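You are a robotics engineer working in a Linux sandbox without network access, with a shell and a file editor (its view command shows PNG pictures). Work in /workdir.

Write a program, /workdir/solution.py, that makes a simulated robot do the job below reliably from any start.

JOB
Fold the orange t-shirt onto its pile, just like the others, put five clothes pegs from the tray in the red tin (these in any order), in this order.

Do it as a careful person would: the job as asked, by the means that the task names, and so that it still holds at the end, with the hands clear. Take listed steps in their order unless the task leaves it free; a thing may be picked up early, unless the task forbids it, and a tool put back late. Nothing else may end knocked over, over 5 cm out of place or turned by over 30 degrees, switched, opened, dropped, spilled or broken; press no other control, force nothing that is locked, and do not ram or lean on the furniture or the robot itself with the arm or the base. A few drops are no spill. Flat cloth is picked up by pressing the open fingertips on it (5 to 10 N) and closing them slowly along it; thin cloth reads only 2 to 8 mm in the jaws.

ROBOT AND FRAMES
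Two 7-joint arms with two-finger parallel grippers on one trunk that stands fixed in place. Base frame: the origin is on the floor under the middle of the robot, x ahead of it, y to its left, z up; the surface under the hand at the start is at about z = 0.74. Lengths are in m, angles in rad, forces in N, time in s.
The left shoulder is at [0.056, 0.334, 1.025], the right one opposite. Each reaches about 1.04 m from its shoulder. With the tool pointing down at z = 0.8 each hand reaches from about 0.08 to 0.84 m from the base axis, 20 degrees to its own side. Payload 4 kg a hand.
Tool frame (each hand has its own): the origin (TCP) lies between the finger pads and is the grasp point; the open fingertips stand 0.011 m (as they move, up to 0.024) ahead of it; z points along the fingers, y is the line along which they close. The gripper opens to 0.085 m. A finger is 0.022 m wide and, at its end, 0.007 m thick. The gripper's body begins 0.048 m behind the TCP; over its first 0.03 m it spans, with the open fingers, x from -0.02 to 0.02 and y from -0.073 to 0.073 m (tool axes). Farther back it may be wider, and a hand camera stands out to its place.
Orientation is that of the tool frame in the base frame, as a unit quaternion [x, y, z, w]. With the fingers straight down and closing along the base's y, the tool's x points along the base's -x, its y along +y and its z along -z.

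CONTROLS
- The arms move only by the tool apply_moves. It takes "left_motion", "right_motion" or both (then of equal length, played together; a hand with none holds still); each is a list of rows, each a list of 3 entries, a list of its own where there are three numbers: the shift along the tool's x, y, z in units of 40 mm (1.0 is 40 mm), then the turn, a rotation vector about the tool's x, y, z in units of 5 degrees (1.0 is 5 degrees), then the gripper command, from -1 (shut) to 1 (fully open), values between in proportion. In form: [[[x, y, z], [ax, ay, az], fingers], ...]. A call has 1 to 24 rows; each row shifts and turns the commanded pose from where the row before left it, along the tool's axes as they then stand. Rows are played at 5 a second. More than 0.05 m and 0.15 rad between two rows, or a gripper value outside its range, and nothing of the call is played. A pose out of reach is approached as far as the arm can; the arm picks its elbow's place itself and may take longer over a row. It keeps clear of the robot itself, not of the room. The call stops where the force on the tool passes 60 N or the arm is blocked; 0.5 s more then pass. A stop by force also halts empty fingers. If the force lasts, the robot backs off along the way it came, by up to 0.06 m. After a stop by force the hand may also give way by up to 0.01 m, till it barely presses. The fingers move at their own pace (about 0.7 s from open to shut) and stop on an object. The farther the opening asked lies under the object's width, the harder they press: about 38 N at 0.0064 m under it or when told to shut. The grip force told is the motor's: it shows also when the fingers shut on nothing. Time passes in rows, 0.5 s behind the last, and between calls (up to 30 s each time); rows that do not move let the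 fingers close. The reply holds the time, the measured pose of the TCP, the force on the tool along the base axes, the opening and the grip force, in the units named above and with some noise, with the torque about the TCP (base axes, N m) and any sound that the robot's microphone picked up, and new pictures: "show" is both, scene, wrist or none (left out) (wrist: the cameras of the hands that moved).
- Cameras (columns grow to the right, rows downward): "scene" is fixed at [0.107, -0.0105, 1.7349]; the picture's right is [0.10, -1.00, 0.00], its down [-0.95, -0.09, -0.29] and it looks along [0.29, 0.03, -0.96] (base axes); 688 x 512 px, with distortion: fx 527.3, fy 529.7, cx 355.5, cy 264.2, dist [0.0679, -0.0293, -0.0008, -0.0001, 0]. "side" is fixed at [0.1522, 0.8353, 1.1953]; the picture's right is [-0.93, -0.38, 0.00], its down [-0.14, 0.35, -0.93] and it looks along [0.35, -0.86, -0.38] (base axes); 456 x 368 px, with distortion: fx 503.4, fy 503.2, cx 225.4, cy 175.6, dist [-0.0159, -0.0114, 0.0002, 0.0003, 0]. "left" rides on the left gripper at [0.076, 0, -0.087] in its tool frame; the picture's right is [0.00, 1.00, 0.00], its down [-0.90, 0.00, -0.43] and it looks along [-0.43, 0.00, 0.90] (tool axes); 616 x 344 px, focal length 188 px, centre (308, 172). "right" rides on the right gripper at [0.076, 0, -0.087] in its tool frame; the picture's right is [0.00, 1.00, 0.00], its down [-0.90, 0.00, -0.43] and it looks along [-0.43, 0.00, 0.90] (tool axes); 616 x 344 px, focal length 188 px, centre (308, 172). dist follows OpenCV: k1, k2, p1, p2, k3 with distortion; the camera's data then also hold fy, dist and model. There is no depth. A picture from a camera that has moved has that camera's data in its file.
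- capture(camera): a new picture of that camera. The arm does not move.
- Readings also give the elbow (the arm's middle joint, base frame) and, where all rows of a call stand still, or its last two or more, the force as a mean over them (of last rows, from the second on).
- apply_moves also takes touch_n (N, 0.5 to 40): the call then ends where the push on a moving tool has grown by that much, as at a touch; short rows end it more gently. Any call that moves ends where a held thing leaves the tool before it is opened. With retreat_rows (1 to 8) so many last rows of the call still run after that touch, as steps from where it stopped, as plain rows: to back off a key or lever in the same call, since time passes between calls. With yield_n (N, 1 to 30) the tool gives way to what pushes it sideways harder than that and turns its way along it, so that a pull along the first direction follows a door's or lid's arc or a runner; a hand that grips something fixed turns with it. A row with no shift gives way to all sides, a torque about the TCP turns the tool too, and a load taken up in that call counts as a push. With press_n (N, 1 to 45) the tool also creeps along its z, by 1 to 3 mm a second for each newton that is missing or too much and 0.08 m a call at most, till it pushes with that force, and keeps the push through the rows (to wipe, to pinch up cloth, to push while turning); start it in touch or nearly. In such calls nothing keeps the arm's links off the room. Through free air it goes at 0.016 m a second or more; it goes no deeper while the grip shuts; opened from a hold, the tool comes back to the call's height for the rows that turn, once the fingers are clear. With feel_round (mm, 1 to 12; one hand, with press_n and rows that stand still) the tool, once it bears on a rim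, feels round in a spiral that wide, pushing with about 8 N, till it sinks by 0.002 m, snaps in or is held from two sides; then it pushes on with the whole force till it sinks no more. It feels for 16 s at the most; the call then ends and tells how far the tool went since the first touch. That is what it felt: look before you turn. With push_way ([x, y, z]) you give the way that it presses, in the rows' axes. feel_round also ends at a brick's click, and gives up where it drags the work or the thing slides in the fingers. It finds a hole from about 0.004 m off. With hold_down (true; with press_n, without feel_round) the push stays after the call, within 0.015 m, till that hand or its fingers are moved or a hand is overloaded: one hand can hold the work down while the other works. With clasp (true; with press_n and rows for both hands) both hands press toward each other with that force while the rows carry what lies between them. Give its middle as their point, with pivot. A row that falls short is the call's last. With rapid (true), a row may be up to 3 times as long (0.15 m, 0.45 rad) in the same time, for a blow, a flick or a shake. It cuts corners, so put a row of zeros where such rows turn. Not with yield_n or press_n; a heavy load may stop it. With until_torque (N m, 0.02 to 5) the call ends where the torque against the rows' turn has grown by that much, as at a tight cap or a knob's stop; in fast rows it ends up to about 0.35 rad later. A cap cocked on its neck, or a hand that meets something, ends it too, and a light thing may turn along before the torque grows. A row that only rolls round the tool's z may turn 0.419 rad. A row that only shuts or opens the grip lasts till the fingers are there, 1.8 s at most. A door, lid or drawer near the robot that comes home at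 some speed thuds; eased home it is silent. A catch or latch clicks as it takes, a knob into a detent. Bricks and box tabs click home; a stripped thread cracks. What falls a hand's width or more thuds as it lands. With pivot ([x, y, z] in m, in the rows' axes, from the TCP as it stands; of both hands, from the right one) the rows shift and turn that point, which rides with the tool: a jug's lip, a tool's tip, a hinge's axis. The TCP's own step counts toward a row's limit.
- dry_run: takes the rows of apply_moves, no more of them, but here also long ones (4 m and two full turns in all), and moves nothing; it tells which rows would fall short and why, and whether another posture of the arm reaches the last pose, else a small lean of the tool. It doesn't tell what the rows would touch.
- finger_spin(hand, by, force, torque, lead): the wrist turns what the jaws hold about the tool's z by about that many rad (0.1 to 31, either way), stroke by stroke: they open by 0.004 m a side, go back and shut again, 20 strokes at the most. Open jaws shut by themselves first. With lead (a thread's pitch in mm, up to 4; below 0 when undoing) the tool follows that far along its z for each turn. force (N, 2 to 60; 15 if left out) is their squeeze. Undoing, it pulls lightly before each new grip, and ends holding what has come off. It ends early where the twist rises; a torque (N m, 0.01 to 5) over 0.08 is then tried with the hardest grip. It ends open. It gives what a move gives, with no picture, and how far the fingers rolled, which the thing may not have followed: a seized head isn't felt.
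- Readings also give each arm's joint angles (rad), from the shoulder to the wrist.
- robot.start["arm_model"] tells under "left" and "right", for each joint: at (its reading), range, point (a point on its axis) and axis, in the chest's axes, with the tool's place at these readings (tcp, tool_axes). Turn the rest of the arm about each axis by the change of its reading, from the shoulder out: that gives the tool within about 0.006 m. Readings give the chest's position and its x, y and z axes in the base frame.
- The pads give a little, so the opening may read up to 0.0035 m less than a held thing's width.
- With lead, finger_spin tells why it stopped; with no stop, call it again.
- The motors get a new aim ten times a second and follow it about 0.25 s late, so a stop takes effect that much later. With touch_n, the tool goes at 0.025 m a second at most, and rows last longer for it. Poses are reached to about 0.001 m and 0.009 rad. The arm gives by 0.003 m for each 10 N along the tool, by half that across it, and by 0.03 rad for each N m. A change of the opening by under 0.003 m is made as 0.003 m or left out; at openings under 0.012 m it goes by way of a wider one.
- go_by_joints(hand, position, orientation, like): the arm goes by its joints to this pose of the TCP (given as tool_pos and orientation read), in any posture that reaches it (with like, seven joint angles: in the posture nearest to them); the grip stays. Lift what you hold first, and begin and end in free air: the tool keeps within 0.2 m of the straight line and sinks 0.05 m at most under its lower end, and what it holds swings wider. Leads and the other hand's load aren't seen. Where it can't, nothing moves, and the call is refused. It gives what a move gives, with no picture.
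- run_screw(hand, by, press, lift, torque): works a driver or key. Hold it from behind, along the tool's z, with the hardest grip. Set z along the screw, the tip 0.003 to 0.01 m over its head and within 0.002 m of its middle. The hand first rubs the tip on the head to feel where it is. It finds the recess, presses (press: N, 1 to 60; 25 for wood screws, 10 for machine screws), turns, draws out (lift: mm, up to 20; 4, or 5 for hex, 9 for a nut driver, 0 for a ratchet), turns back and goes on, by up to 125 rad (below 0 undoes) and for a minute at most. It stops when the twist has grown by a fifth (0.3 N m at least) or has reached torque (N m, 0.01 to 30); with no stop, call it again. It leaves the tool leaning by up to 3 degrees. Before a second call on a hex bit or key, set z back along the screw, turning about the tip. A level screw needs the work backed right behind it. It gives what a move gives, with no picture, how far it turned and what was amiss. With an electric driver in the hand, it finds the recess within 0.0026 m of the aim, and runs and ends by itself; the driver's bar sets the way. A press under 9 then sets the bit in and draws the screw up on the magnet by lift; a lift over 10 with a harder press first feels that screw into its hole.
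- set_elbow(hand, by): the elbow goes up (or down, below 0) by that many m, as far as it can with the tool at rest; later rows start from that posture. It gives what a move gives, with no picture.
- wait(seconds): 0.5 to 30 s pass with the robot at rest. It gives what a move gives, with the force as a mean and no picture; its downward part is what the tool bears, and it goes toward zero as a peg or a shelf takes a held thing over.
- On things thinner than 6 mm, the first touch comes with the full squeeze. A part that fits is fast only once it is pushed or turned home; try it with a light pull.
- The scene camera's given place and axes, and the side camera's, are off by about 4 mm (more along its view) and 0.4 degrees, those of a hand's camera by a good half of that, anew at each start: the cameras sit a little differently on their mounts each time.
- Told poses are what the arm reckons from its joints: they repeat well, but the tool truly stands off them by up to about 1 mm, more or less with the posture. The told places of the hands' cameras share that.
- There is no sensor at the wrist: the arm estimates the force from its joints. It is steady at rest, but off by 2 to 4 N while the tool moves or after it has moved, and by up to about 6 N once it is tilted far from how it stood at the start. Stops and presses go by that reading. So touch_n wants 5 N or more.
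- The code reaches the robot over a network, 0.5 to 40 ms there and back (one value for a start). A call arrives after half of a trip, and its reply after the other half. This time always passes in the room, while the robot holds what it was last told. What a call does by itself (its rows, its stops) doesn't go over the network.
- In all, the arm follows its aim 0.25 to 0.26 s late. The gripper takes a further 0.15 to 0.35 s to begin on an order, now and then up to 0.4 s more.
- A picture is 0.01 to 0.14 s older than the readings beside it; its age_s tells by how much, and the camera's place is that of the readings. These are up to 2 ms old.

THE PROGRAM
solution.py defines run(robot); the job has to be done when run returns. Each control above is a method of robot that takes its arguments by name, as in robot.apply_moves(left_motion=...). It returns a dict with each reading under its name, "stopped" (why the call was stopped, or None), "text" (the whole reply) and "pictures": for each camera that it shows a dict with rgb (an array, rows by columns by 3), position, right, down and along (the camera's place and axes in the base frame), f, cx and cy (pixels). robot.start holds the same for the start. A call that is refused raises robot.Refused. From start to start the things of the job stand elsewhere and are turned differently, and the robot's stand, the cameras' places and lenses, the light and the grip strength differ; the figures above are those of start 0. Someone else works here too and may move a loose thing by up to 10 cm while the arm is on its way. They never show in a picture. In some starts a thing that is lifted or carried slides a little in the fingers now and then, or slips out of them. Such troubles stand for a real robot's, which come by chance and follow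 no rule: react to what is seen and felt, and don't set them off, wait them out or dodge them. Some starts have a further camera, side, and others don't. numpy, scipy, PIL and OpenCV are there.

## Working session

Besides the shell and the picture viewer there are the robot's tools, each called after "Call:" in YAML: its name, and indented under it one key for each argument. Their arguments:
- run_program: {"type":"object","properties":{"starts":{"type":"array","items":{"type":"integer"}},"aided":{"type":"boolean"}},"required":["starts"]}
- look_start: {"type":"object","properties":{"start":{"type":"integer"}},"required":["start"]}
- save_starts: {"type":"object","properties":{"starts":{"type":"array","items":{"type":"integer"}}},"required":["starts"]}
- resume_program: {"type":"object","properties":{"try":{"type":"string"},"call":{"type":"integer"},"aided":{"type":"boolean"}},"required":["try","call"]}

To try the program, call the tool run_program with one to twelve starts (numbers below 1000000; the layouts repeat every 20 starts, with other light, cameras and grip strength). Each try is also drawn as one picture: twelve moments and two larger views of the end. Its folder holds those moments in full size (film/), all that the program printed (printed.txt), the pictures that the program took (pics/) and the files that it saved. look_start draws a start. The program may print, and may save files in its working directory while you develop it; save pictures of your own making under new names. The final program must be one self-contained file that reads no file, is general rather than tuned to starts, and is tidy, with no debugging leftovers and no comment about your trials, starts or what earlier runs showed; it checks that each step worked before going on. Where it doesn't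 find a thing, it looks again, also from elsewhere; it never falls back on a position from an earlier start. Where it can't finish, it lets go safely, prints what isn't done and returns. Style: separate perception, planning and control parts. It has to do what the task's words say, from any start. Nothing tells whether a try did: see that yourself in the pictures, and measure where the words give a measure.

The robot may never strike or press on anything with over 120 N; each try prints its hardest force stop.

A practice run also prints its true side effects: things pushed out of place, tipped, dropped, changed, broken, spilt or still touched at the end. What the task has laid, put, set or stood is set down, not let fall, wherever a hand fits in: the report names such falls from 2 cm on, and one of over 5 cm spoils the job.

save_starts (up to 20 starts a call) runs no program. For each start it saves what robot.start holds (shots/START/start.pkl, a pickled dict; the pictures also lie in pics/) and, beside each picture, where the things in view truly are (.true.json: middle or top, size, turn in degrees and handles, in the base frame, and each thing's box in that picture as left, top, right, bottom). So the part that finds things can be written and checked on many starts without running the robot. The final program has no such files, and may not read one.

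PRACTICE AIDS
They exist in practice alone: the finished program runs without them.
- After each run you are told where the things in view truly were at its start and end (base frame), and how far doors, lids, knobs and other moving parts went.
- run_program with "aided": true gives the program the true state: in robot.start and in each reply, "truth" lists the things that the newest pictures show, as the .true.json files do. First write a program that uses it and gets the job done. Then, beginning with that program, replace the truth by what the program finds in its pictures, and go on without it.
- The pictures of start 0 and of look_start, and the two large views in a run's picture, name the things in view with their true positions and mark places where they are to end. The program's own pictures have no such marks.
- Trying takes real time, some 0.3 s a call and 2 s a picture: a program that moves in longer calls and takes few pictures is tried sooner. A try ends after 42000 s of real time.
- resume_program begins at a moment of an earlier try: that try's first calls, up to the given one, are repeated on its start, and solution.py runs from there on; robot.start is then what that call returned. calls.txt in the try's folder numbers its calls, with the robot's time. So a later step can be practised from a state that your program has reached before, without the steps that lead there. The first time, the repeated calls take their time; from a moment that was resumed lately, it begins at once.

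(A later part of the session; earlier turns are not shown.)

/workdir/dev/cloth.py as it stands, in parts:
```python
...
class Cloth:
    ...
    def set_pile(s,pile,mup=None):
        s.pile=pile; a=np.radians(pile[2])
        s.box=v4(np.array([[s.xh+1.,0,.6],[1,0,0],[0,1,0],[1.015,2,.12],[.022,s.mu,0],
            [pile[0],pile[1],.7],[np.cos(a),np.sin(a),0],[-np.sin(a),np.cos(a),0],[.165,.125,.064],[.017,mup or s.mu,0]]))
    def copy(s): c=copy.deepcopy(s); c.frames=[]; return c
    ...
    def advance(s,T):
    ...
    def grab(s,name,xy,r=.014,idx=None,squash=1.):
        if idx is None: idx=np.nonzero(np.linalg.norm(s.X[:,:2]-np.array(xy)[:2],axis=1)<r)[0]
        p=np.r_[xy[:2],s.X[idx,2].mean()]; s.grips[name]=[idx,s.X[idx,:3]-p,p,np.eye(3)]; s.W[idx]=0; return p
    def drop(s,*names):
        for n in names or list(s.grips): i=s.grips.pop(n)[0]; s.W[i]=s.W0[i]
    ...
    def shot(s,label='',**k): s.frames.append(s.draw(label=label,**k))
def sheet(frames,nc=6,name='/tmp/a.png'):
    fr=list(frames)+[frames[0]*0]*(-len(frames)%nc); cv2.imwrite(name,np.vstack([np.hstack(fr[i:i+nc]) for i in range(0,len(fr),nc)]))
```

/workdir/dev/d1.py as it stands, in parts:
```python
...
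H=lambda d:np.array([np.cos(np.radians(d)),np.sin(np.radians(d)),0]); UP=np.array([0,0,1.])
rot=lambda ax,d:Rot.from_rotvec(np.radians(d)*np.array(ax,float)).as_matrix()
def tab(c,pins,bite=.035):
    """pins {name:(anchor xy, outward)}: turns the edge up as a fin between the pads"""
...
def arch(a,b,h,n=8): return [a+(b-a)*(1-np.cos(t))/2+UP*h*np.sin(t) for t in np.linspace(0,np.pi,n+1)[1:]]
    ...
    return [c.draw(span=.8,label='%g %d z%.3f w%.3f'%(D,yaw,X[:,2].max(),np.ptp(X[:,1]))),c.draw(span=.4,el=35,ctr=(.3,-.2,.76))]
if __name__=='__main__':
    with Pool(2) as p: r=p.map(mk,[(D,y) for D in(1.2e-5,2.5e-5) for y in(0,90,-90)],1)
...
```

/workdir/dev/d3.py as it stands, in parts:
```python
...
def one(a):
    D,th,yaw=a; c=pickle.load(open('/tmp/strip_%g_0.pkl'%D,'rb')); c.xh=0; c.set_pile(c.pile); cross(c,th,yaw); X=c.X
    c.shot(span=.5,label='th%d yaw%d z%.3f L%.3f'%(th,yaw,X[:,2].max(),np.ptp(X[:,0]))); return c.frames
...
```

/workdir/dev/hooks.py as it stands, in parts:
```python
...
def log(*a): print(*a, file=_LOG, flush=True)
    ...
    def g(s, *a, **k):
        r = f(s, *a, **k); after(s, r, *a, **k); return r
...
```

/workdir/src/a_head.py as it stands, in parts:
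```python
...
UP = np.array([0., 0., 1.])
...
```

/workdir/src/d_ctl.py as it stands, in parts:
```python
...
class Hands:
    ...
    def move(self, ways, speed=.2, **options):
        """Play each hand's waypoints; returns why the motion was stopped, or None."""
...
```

View /tmp/a.png

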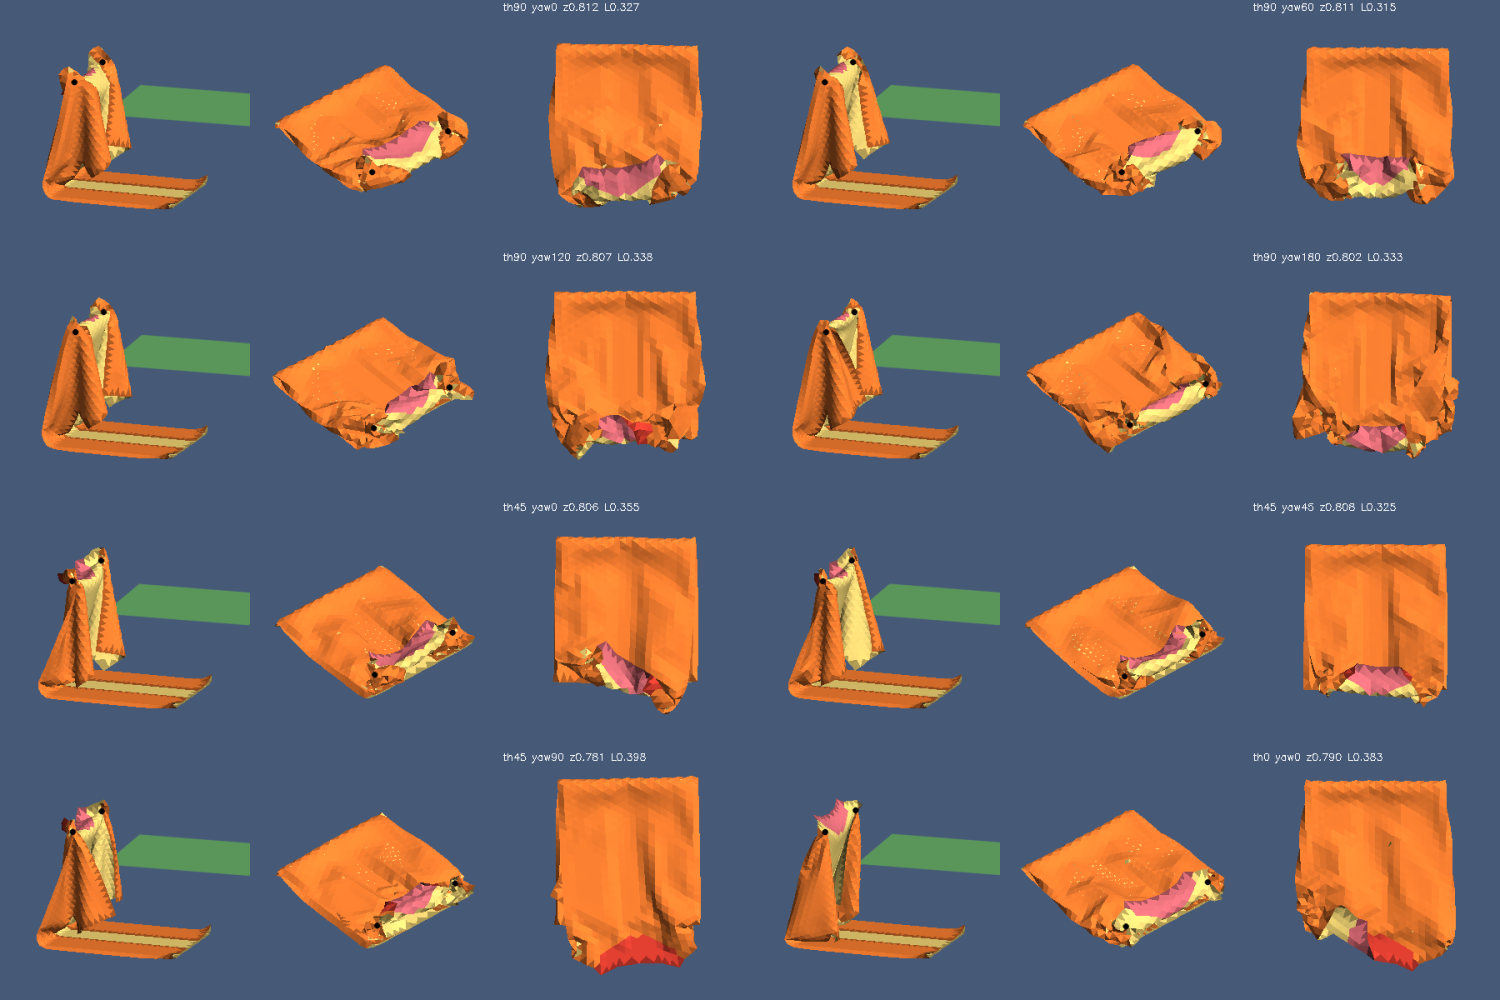

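```bash
cd /workdir/dev; cat > d4.py <<'E'
from d1 import *
def tool(facing,lean):
    x=H(facing); return rot(np.cross(x,UP),lean)@np.column_stack([x,np.cross(x,UP),-UP])
def cross(c,theta=45,yaw=90,leans=(35,35,35),spread=0.,top=.365,high=.27,fy=(0,1),end=.035,back=0.):
    X=c.X; xt=X[:,0].max(); yc=(X[:,1].max()+X[:,1].min())/2; hw=.132
    if theta==90: A={sg:np.array([xt-.058,yc+sg*(hw-.035),.742]) for sg in(1,-1)}
    else: A={sg:np.array([xt-.03,yc+sg*hw,.742])-H(sg*theta)*.045 for sg in(1,-1)}
    tab(c,{sg:(A[sg],sg*theta) for sg in A}); W={}; n=16
    for sg in A:
        p=c.grips[sg][2]; line=xt-top-.02; P=arch(p,np.array([2*line-p[0]+end,p[1],.772]),high,n); f0=sg*(theta-90); R0=tool(f0,leans[0])
        W[sg]=[(q+[0,sg*spread*min(1,(i+1)/4),0],tool(f0-sg*yaw*np.interp((i+1)/n,fy,(0,1)),np.interp((i+1)/n,np.linspace(0,1,len(leans)),leans))@R0.T) for i,q in enumerate(P)]
    c.move({k:w[:9] for k,w in W.items()},speed=.17); c.shot(span=.45,az=-40,el=15,ctr=(.5,yc,.9))
    c.move({k:w[9:] for k,w in W.items()},speed=.17); c.advance(.3); c.shot(span=.45,az=-40,el=40); c.drop(); c.advance(1.)
def one(a):
    D,k=a; c=pickle.load(open('/tmp/strip_%g_0.pkl'%D,'rb')); c.xh=0; c.set_pile(c.pile); cross(c,**k); X=c.X
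    c.shot(span=.45,label='z%.3f L%.3f W%.3f'%(X[:,2].max(),np.ptp(X[:,0]),np.ptp(X[:,1]))); cv2.putText(c.frames[0],' '.join(str(v) for v in k.values()).replace(', ',','),(3,14),0,.5,(255,255,255)); return c.frames
def go(V,Ds=(1.2e-5,2.5e-5)):
    with Pool(2) as p: r=p.map(one,[(D,v) for v in V for D in Ds],1)
    r=[r[i]+r[i+1][2:] for i in range(0,len(r),2)]
    sheet([cv2.resize(f,(220,220),interpolation=cv2.INTER_AREA) for f in sum(r,[])],8)
if __name__=='__main__':
    go([dict(theta=t,yaw=y,leans=l,spread=s) for t,y,l,s in((45,90,(35,35,35),0),(45,90,(35,35,35),.015),(45,90,(35,60,60,35),.0),(45,90,(35,60,60,35),.015),(45,90,(35,60,60,60),.015),(45,120,(35,60,60,35),.015),(60,120,(35,60,60,35),.015),(90,180,(35,70,70,35),.015))])
E
time python3 d4.py 2>&1 | tail -3
```

```text
real	1m29.082s
user	2m55.125s
sys	0m1.347s
```

View /tmp/a.png

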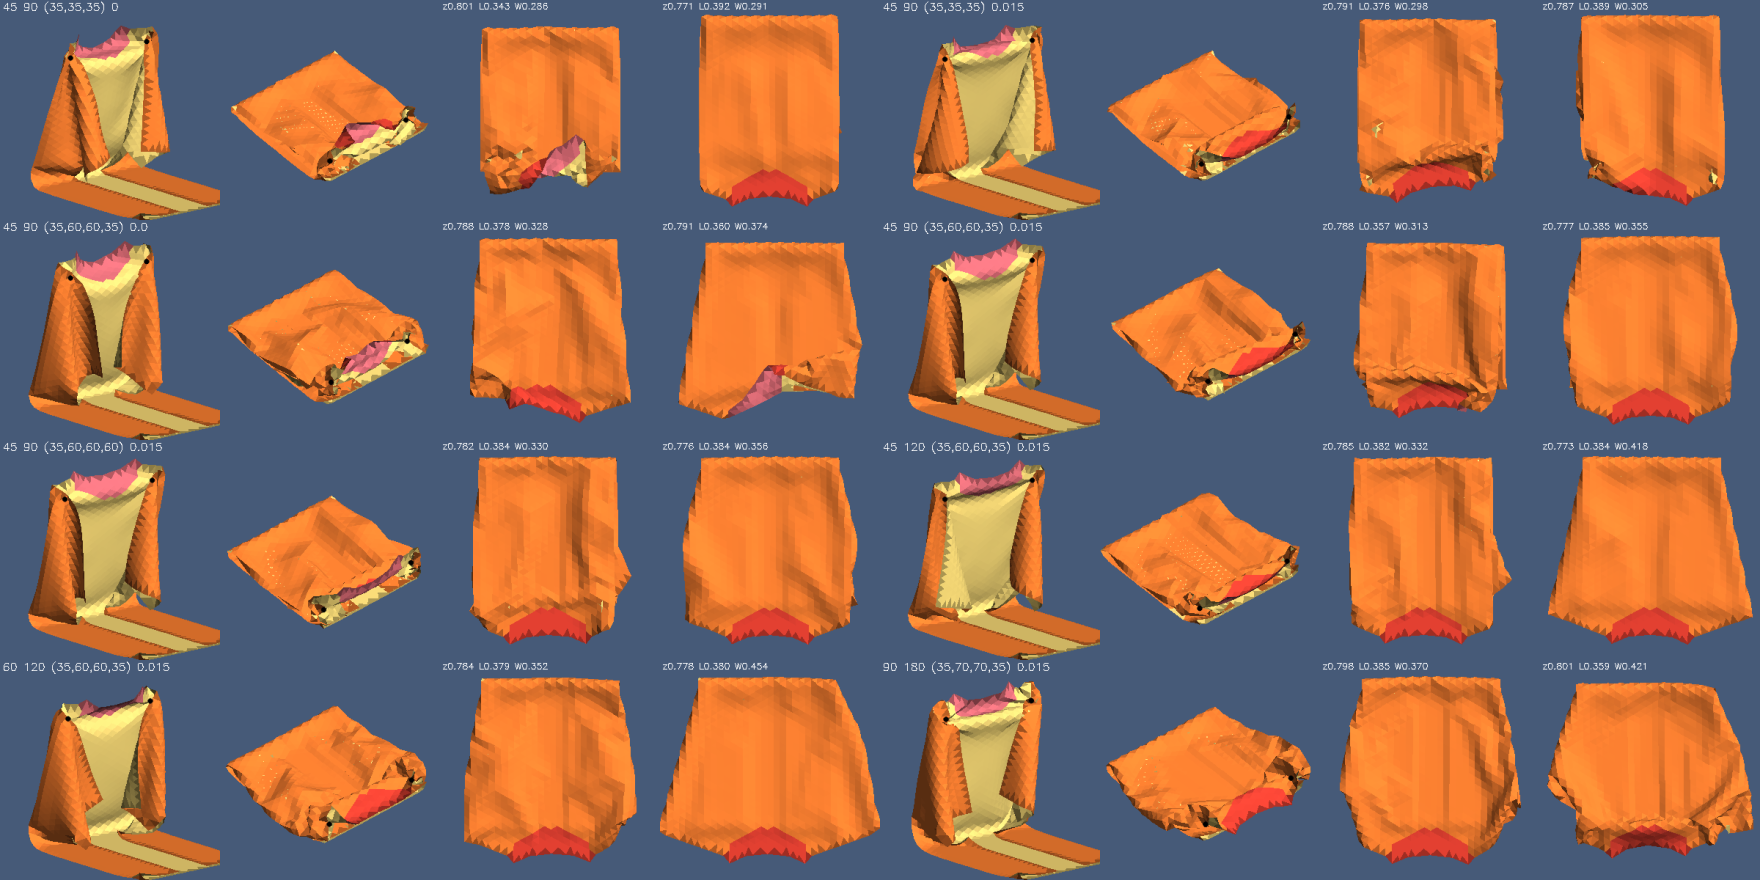

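```bash
cd /workdir; python3 - <<'E'
import re,numpy as np
for s in (0,6,8,17,3,19):
    L=open(f'runs/007_start{s}/log.txt').read().split('\n'); tag='';out=[];prev=None
    for l in L:
        if re.match(r'\w+ +t=',l) and not l.startswith('view'): tag=l.split()[0][:5]
        m=re.match(r'   truth (\[\[.*\]\]) (\[.*\]) (\S+) (\S+)',l)
        if m and float(m[4])<.4 and m[1]!=prev:
            prev=m[1]; C=np.array(eval(m[1])); n=np.array(eval(m[2])); d=C[1]-C[0]; ax=np.array([-d[1],d[0],0]); ax/=np.linalg.norm(ax)
            out.append('%s %.0f°n%+.3f z%.3f/%s'%(tag,np.degrees(np.arctan2(d[1],d[0]))-90,(n-C[:2].mean(0))@ax,n[2],m[3][1:]))
    print(s,' | '.join(out))
E
```

```text
0 fold 2°n-0.244 z0.987/.043 | fold -2°n-0.012 z0.773/.806 | let_g -2°n+0.015 z0.767/.803 | pinch -2°n+0.019 z0.768/.807 | trans -52°n+0.021 z0.768/.806 | trans -109°n+0.026 z0.766/.806 | trans -154°n+0.094 z0.757/.816 | trans -170°n+0.100 z0.759/.817 | trans -176°n+0.126 z0.742/.817 | let_g -176°n+0.126 z0.742/.816
6 fold 2°n-0.257 z0.966/.042 | fold -2°n-0.023 z0.775/.799 | let_g -1°n+0.045 z0.637/.779 | pinch -1°n+0.044 z0.636/.781 | trans -48°n+0.140 z0.742/.788 | trans -110°n+0.142 z0.742/.8 | trans -163°n+0.138 z0.742/.824 | trans -167°n+0.143 z0.742/.826 | trans -172°n+0.128 z0.742/.825 | let_g -172°n+0.128 z0.742/.817
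8 fold 1°n-0.251 z0.980/.046 | fold 1°n-0.014 z0.773/.802 | plain 1°n+0.092 z0.752/.79 | pinch 1°n+0.098 z0.749/.788 | trans -52°n+0.113 z0.742/.795 | trans -112°n+0.111 z0.742/.809 | trans -166°n+0.106 z0.746/.806 | trans -177°n+0.112 z0.742/.811 | trans -175°n+0.097 z0.750/.822 | plain -175°n+0.095 z0.750/.822
17 fold -14°n-0.216 z0.965/.04 | fold -15°n+0.006 z0.782/.804 | let_g -15°n+0.030 z0.777/.793 | pinch -14°n+0.033 z0.773/.797 | trans -59°n+0.029 z0.780/.794 | trans -113°n+0.029 z0.777/.794 | trans -161°n+0.030 z0.776/.805 | trans -180°n+0.045 z0.773/.809 | trans -188°n+0.138 z0.742/.816 | let_g -188°n+0.137 z0.742/.817
3 fold -0°n-0.220 z0.957/.034 | fold 1°n-0.004 z0.777/.798 | plain 1°n+0.057 z0.618/.781 | trans -43°n+0.162 z0.742/.778 | trans -67°n+0.158 z0.742/.793 | trans -80°n+0.129 z0.741/.801 | trans -82°n+0.131 z0.742/.827
19 fold 0°n-0.228 z0.969/.038 | fold -1°n-0.007 z0.775/.802 | plain -2°n+0.045 z0.619/.783
```

```bash
cd /workdir/dev; cat > d5.py <<'E'
from d4 import *
if __name__=='__main__':
    go([dict(theta=t,yaw=y,leans=l,spread=s,fy=fy) for t,y,l,s,fy in((45,90,(35,20,20),.008,(.7,1)),(45,90,(35,20,45),.008,(.7,1)),(45,120,(35,20,20),.008,(.7,1)),(45,0,(35,20,45),.008,(.7,1)),
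       (90,0,(35,20,50),.012,(.7,1)),(90,90,(35,20,20),.012,(.7,1)),(90,150,(35,20,20),.012,(.7,1)),(60,110,(35,20,30),.012,(.6,1)))])
E
time python3 d5.py 2>&1 | tail -3
```

```text
real	1m28.786s
user	2m52.614s
sys	0m1.187s
```

View /tmp/a.png

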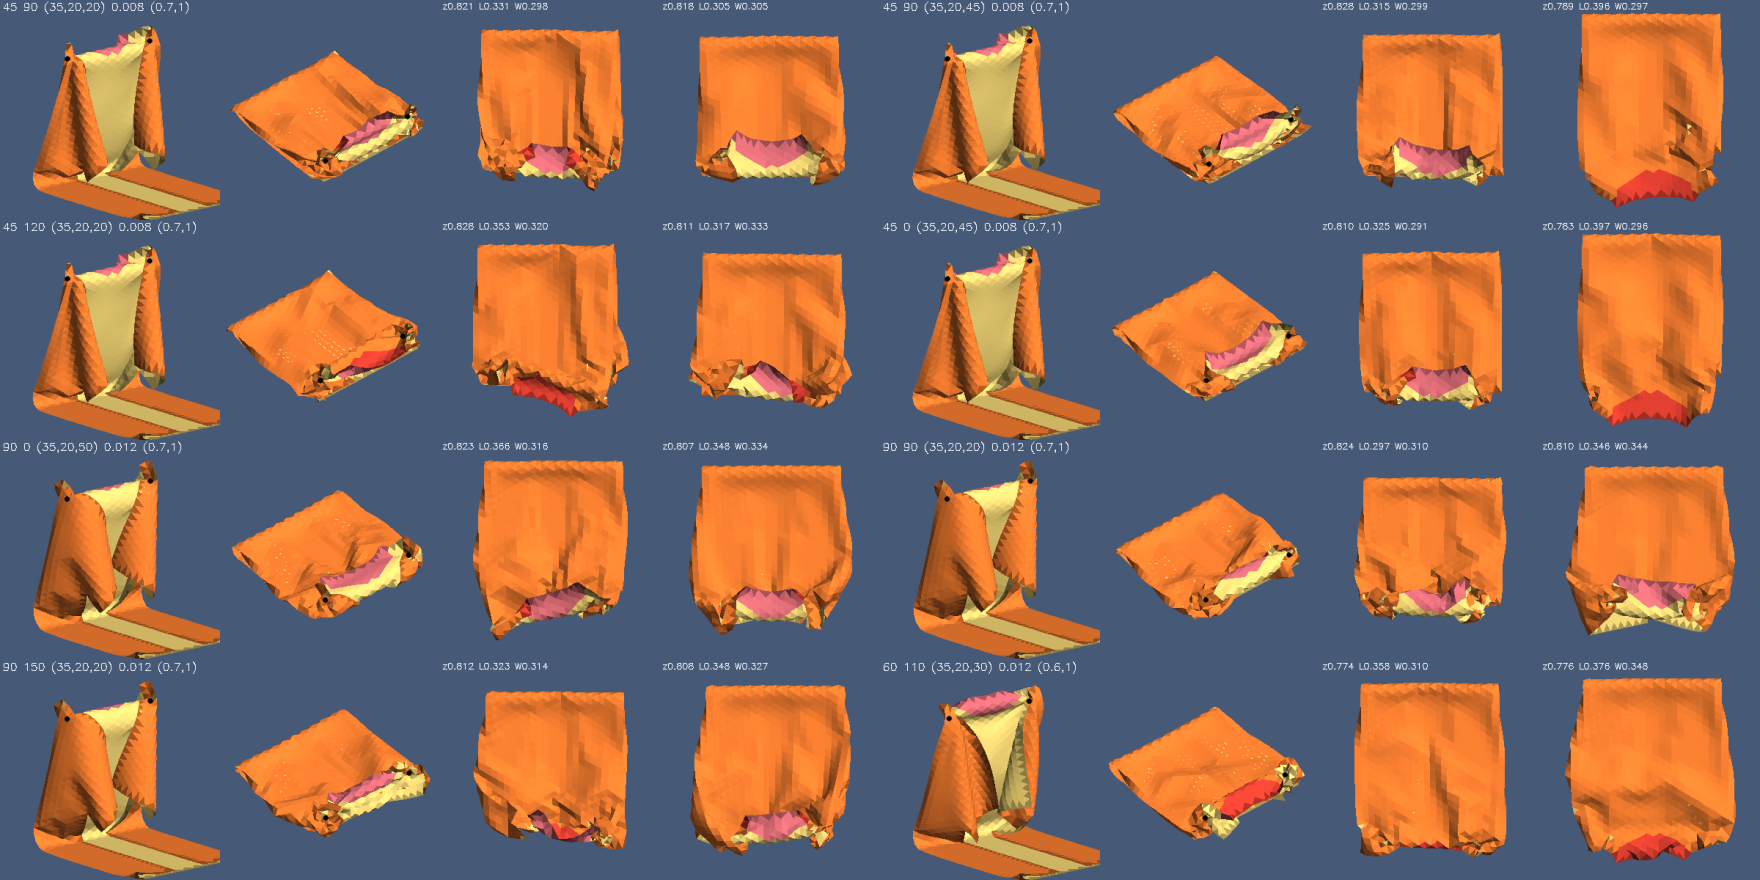

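```bash
cd /workdir/dev; cat > d6.py <<'E'
from d1 import *
def packet(D):
    f='/tmp/pack_%g.pkl'%D
    if not os.path.exists(f):
        c=pickle.load(open('/tmp/strip_%g_0.pkl'%D,'rb')); c.xh=-.2; c.set_pile((.473,-1.862,3)); xt=c.X[:,0].max(); W={}
        p=c.grab('a',(xt-.03,-.2),idx=np.nonzero(c.X[:,0]>xt-.06)[0])
        P=arch(p,np.array([2*(xt-.36)-p[0]+.035,-.2,.765]),.25,16)
        c.move({'a':[(q,rot([0,1,0],-180*(i+1)/16)) for i,q in enumerate(P)]},speed=.25); c.drop(); c.advance(1); c.frames=[]; pickle.dump(c,open(f,'wb'))
    return pickle.load(open(f,'rb'))
def place(c,x,y):
    c.X[:,0]+=x-(c.X[:,0].max()+c.X[:,0].min())/2; c.X[:,1]+=y-(c.X[:,1].max()+c.X[:,1].min())/2; c.Xb=None; c.ref=c.X[:,:2].copy()
def fit(c):
    a=c.ref-c.ref.mean(0); b=c.X[:,:2]-c.X[:,:2].mean(0); t=np.arctan2((a[:,0]*b[:,1]-a[:,1]*b[:,0]).sum(),(a*b).sum()); R=rot(UP,np.degrees(t))[:2,:2]
    mid=(c.ref.max(0)+c.ref.min(0))/2
    return (np.degrees(t)-30)%360-330,np.linalg.norm(b-a@R.T,axis=1).max(),c.X[:,:2].mean(0)+R@(mid-c.ref.mean(0))
def lead(c,sg=1):
    X=c.X; a=np.array([X[:,0].max()-.04,(X[:,1].max()+X[:,1].min())/2+sg*.112,.742]); tab(c,{'r':(a,0)}); return c.grips['r'][2].copy()
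def one(a):
    D,kind,al=a; c=packet(D); place(c,.40,-.2); p=lead(c); p[2]=.757; th=0; L=.27; d0=np.degrees(np.arctan2(p[1]+.2,p[0]-.4)); out=[]
    if kind=='replay':
        P=np.array([(.456,-.085,0),(.59,-.15,-25),(.697,-.244,-51),(.755,-.35,-81),(.76,-.447,-111),(.72,-.51,-141),(.661,-.53,-162)])
        for i,q in enumerate(P[1:]):
            c.move({'r':[(p+np.r_[q[:2]-P[0,:2],0],rot(UP,q[2]))]},speed=.17)
            if i%2: f=fit(c); c.shot(span=.9,ctr=(.6,-.35,.8),label='%s %.0f err %.3f'%(kind,f[0],f[1]))
        return c.frames
    for k in range(3):
        W=[]
        for i in range(6): 
            ds=np.radians(9)*L/np.sin(np.radians(al)); p=p+H(d0+th-4.5-al)*ds; th-=9; W.append((p,rot(UP,th-kind*min(1,-th/30))))
        c.move({'r':W},speed=.15); f=fit(c); c.shot(span=.9,ctr=(.6,-.35,.8),label='al%d lead%d %.0f/%d err %.3f'%(al,kind,f[0],th,f[1]))
    return c.frames
if __name__=='__main__':
    D=2.5e-5; packet(D)
    with Pool(2) as p: r=p.map(one,[(D,'replay',0),(D,0,45),(D,0,60),(D,20,60),(D,0,75),(D,20,75)],1)
    sheet([cv2.resize(f,(260,260),interpolation=cv2.INTER_AREA) for f in sum(r,[])],6)
E
time python3 d6.py 2>&1 | tail -3
```

```text
real	0m38.437s
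user	1m2.011s
sys	0m1.117s
```

View /tmp/a.png

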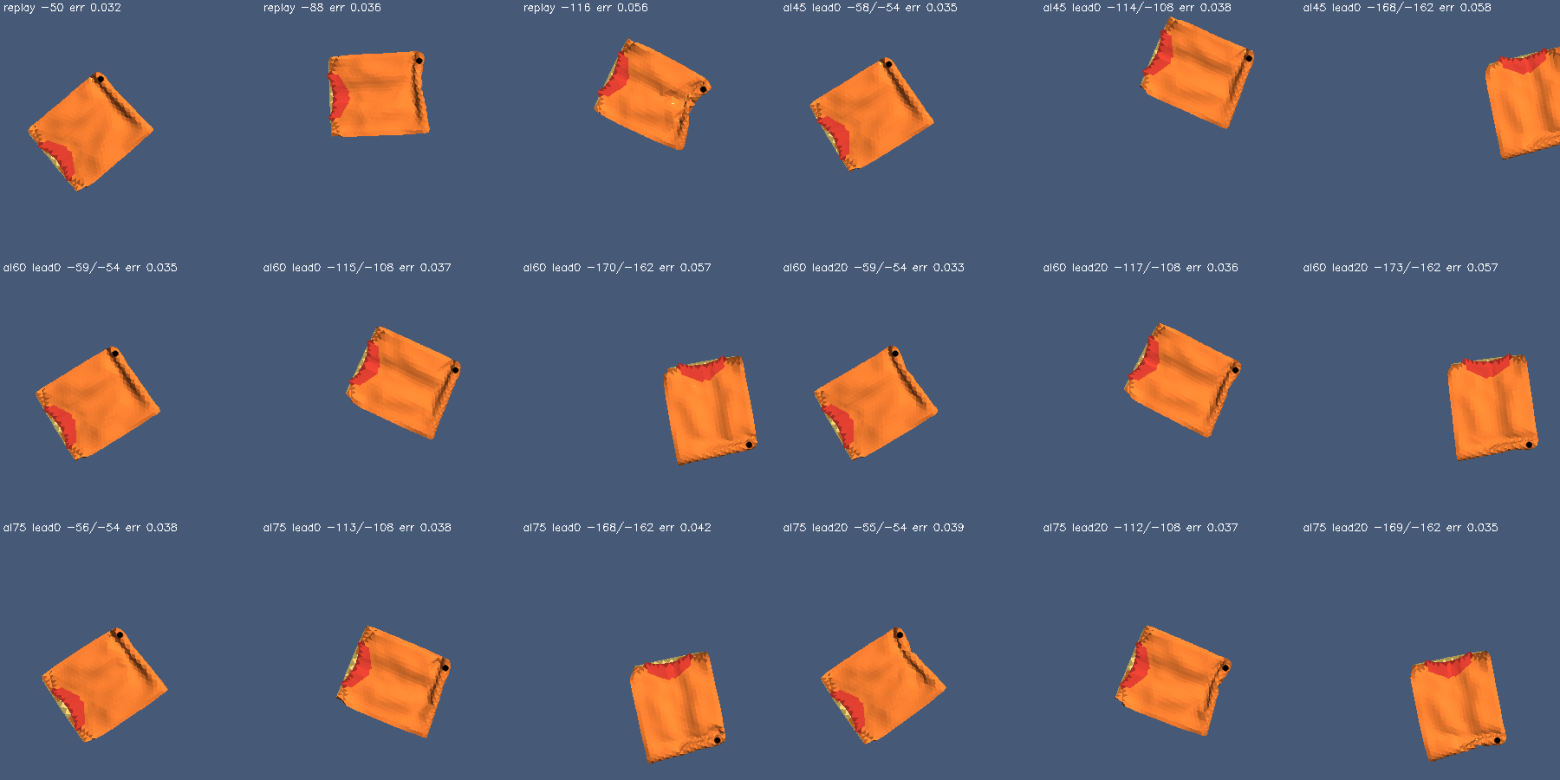

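```bash
cd /workdir/dev; cat > d7.py <<'E'
from d6 import *
def one(a):
    D,w,az,off=a; c=packet(D); place(c,.5,-.2); m=np.array([.5+off,-.2,.742])
    d=c.X[:,:3]-m; idx=np.nonzero((abs(abs(d@H(az))-w/2)<.009)&(abs(d@H(az+90))<.014))[0]; p=c.grab('r',m,idx=idx)
    g=c.grips['r']; g[1][:,2]*=.6; p[2]=.742+(p[2]-.742)*.7
    for k in range(3):
        c.move({'r':[(p+[.04*(k*4+i+1)/3*1.5,0,0],rot(UP,-15*(k*4+i+1))) for i in range(4)]},speed=.12)
        if k==2: c.drop(); c.advance(.7)
        f=fit(c); c.shot(span=.55,label='D%g w%.3f %d %.2f: %.0f err %.3f'%(D*1e5,w,az,off,f[0],f[1]))
    return c.frames
if __name__=='__main__':
    packet(1.2e-5)
    with Pool(2) as p: r=p.map(one,[(D,*v) for v in((.092,0,0),(.092,90,0),(.092,0,.04)) for D in(1.2e-5,2.5e-5)],1)
    sheet([cv2.resize(f,(260,260),interpolation=cv2.INTER_AREA) for f in sum(r,[])],6)
E
time python3 d7.py 2>&1 | tail -3
```

```text
real	0m33.304s
user	0m55.658s
sys	0m0.972s
```

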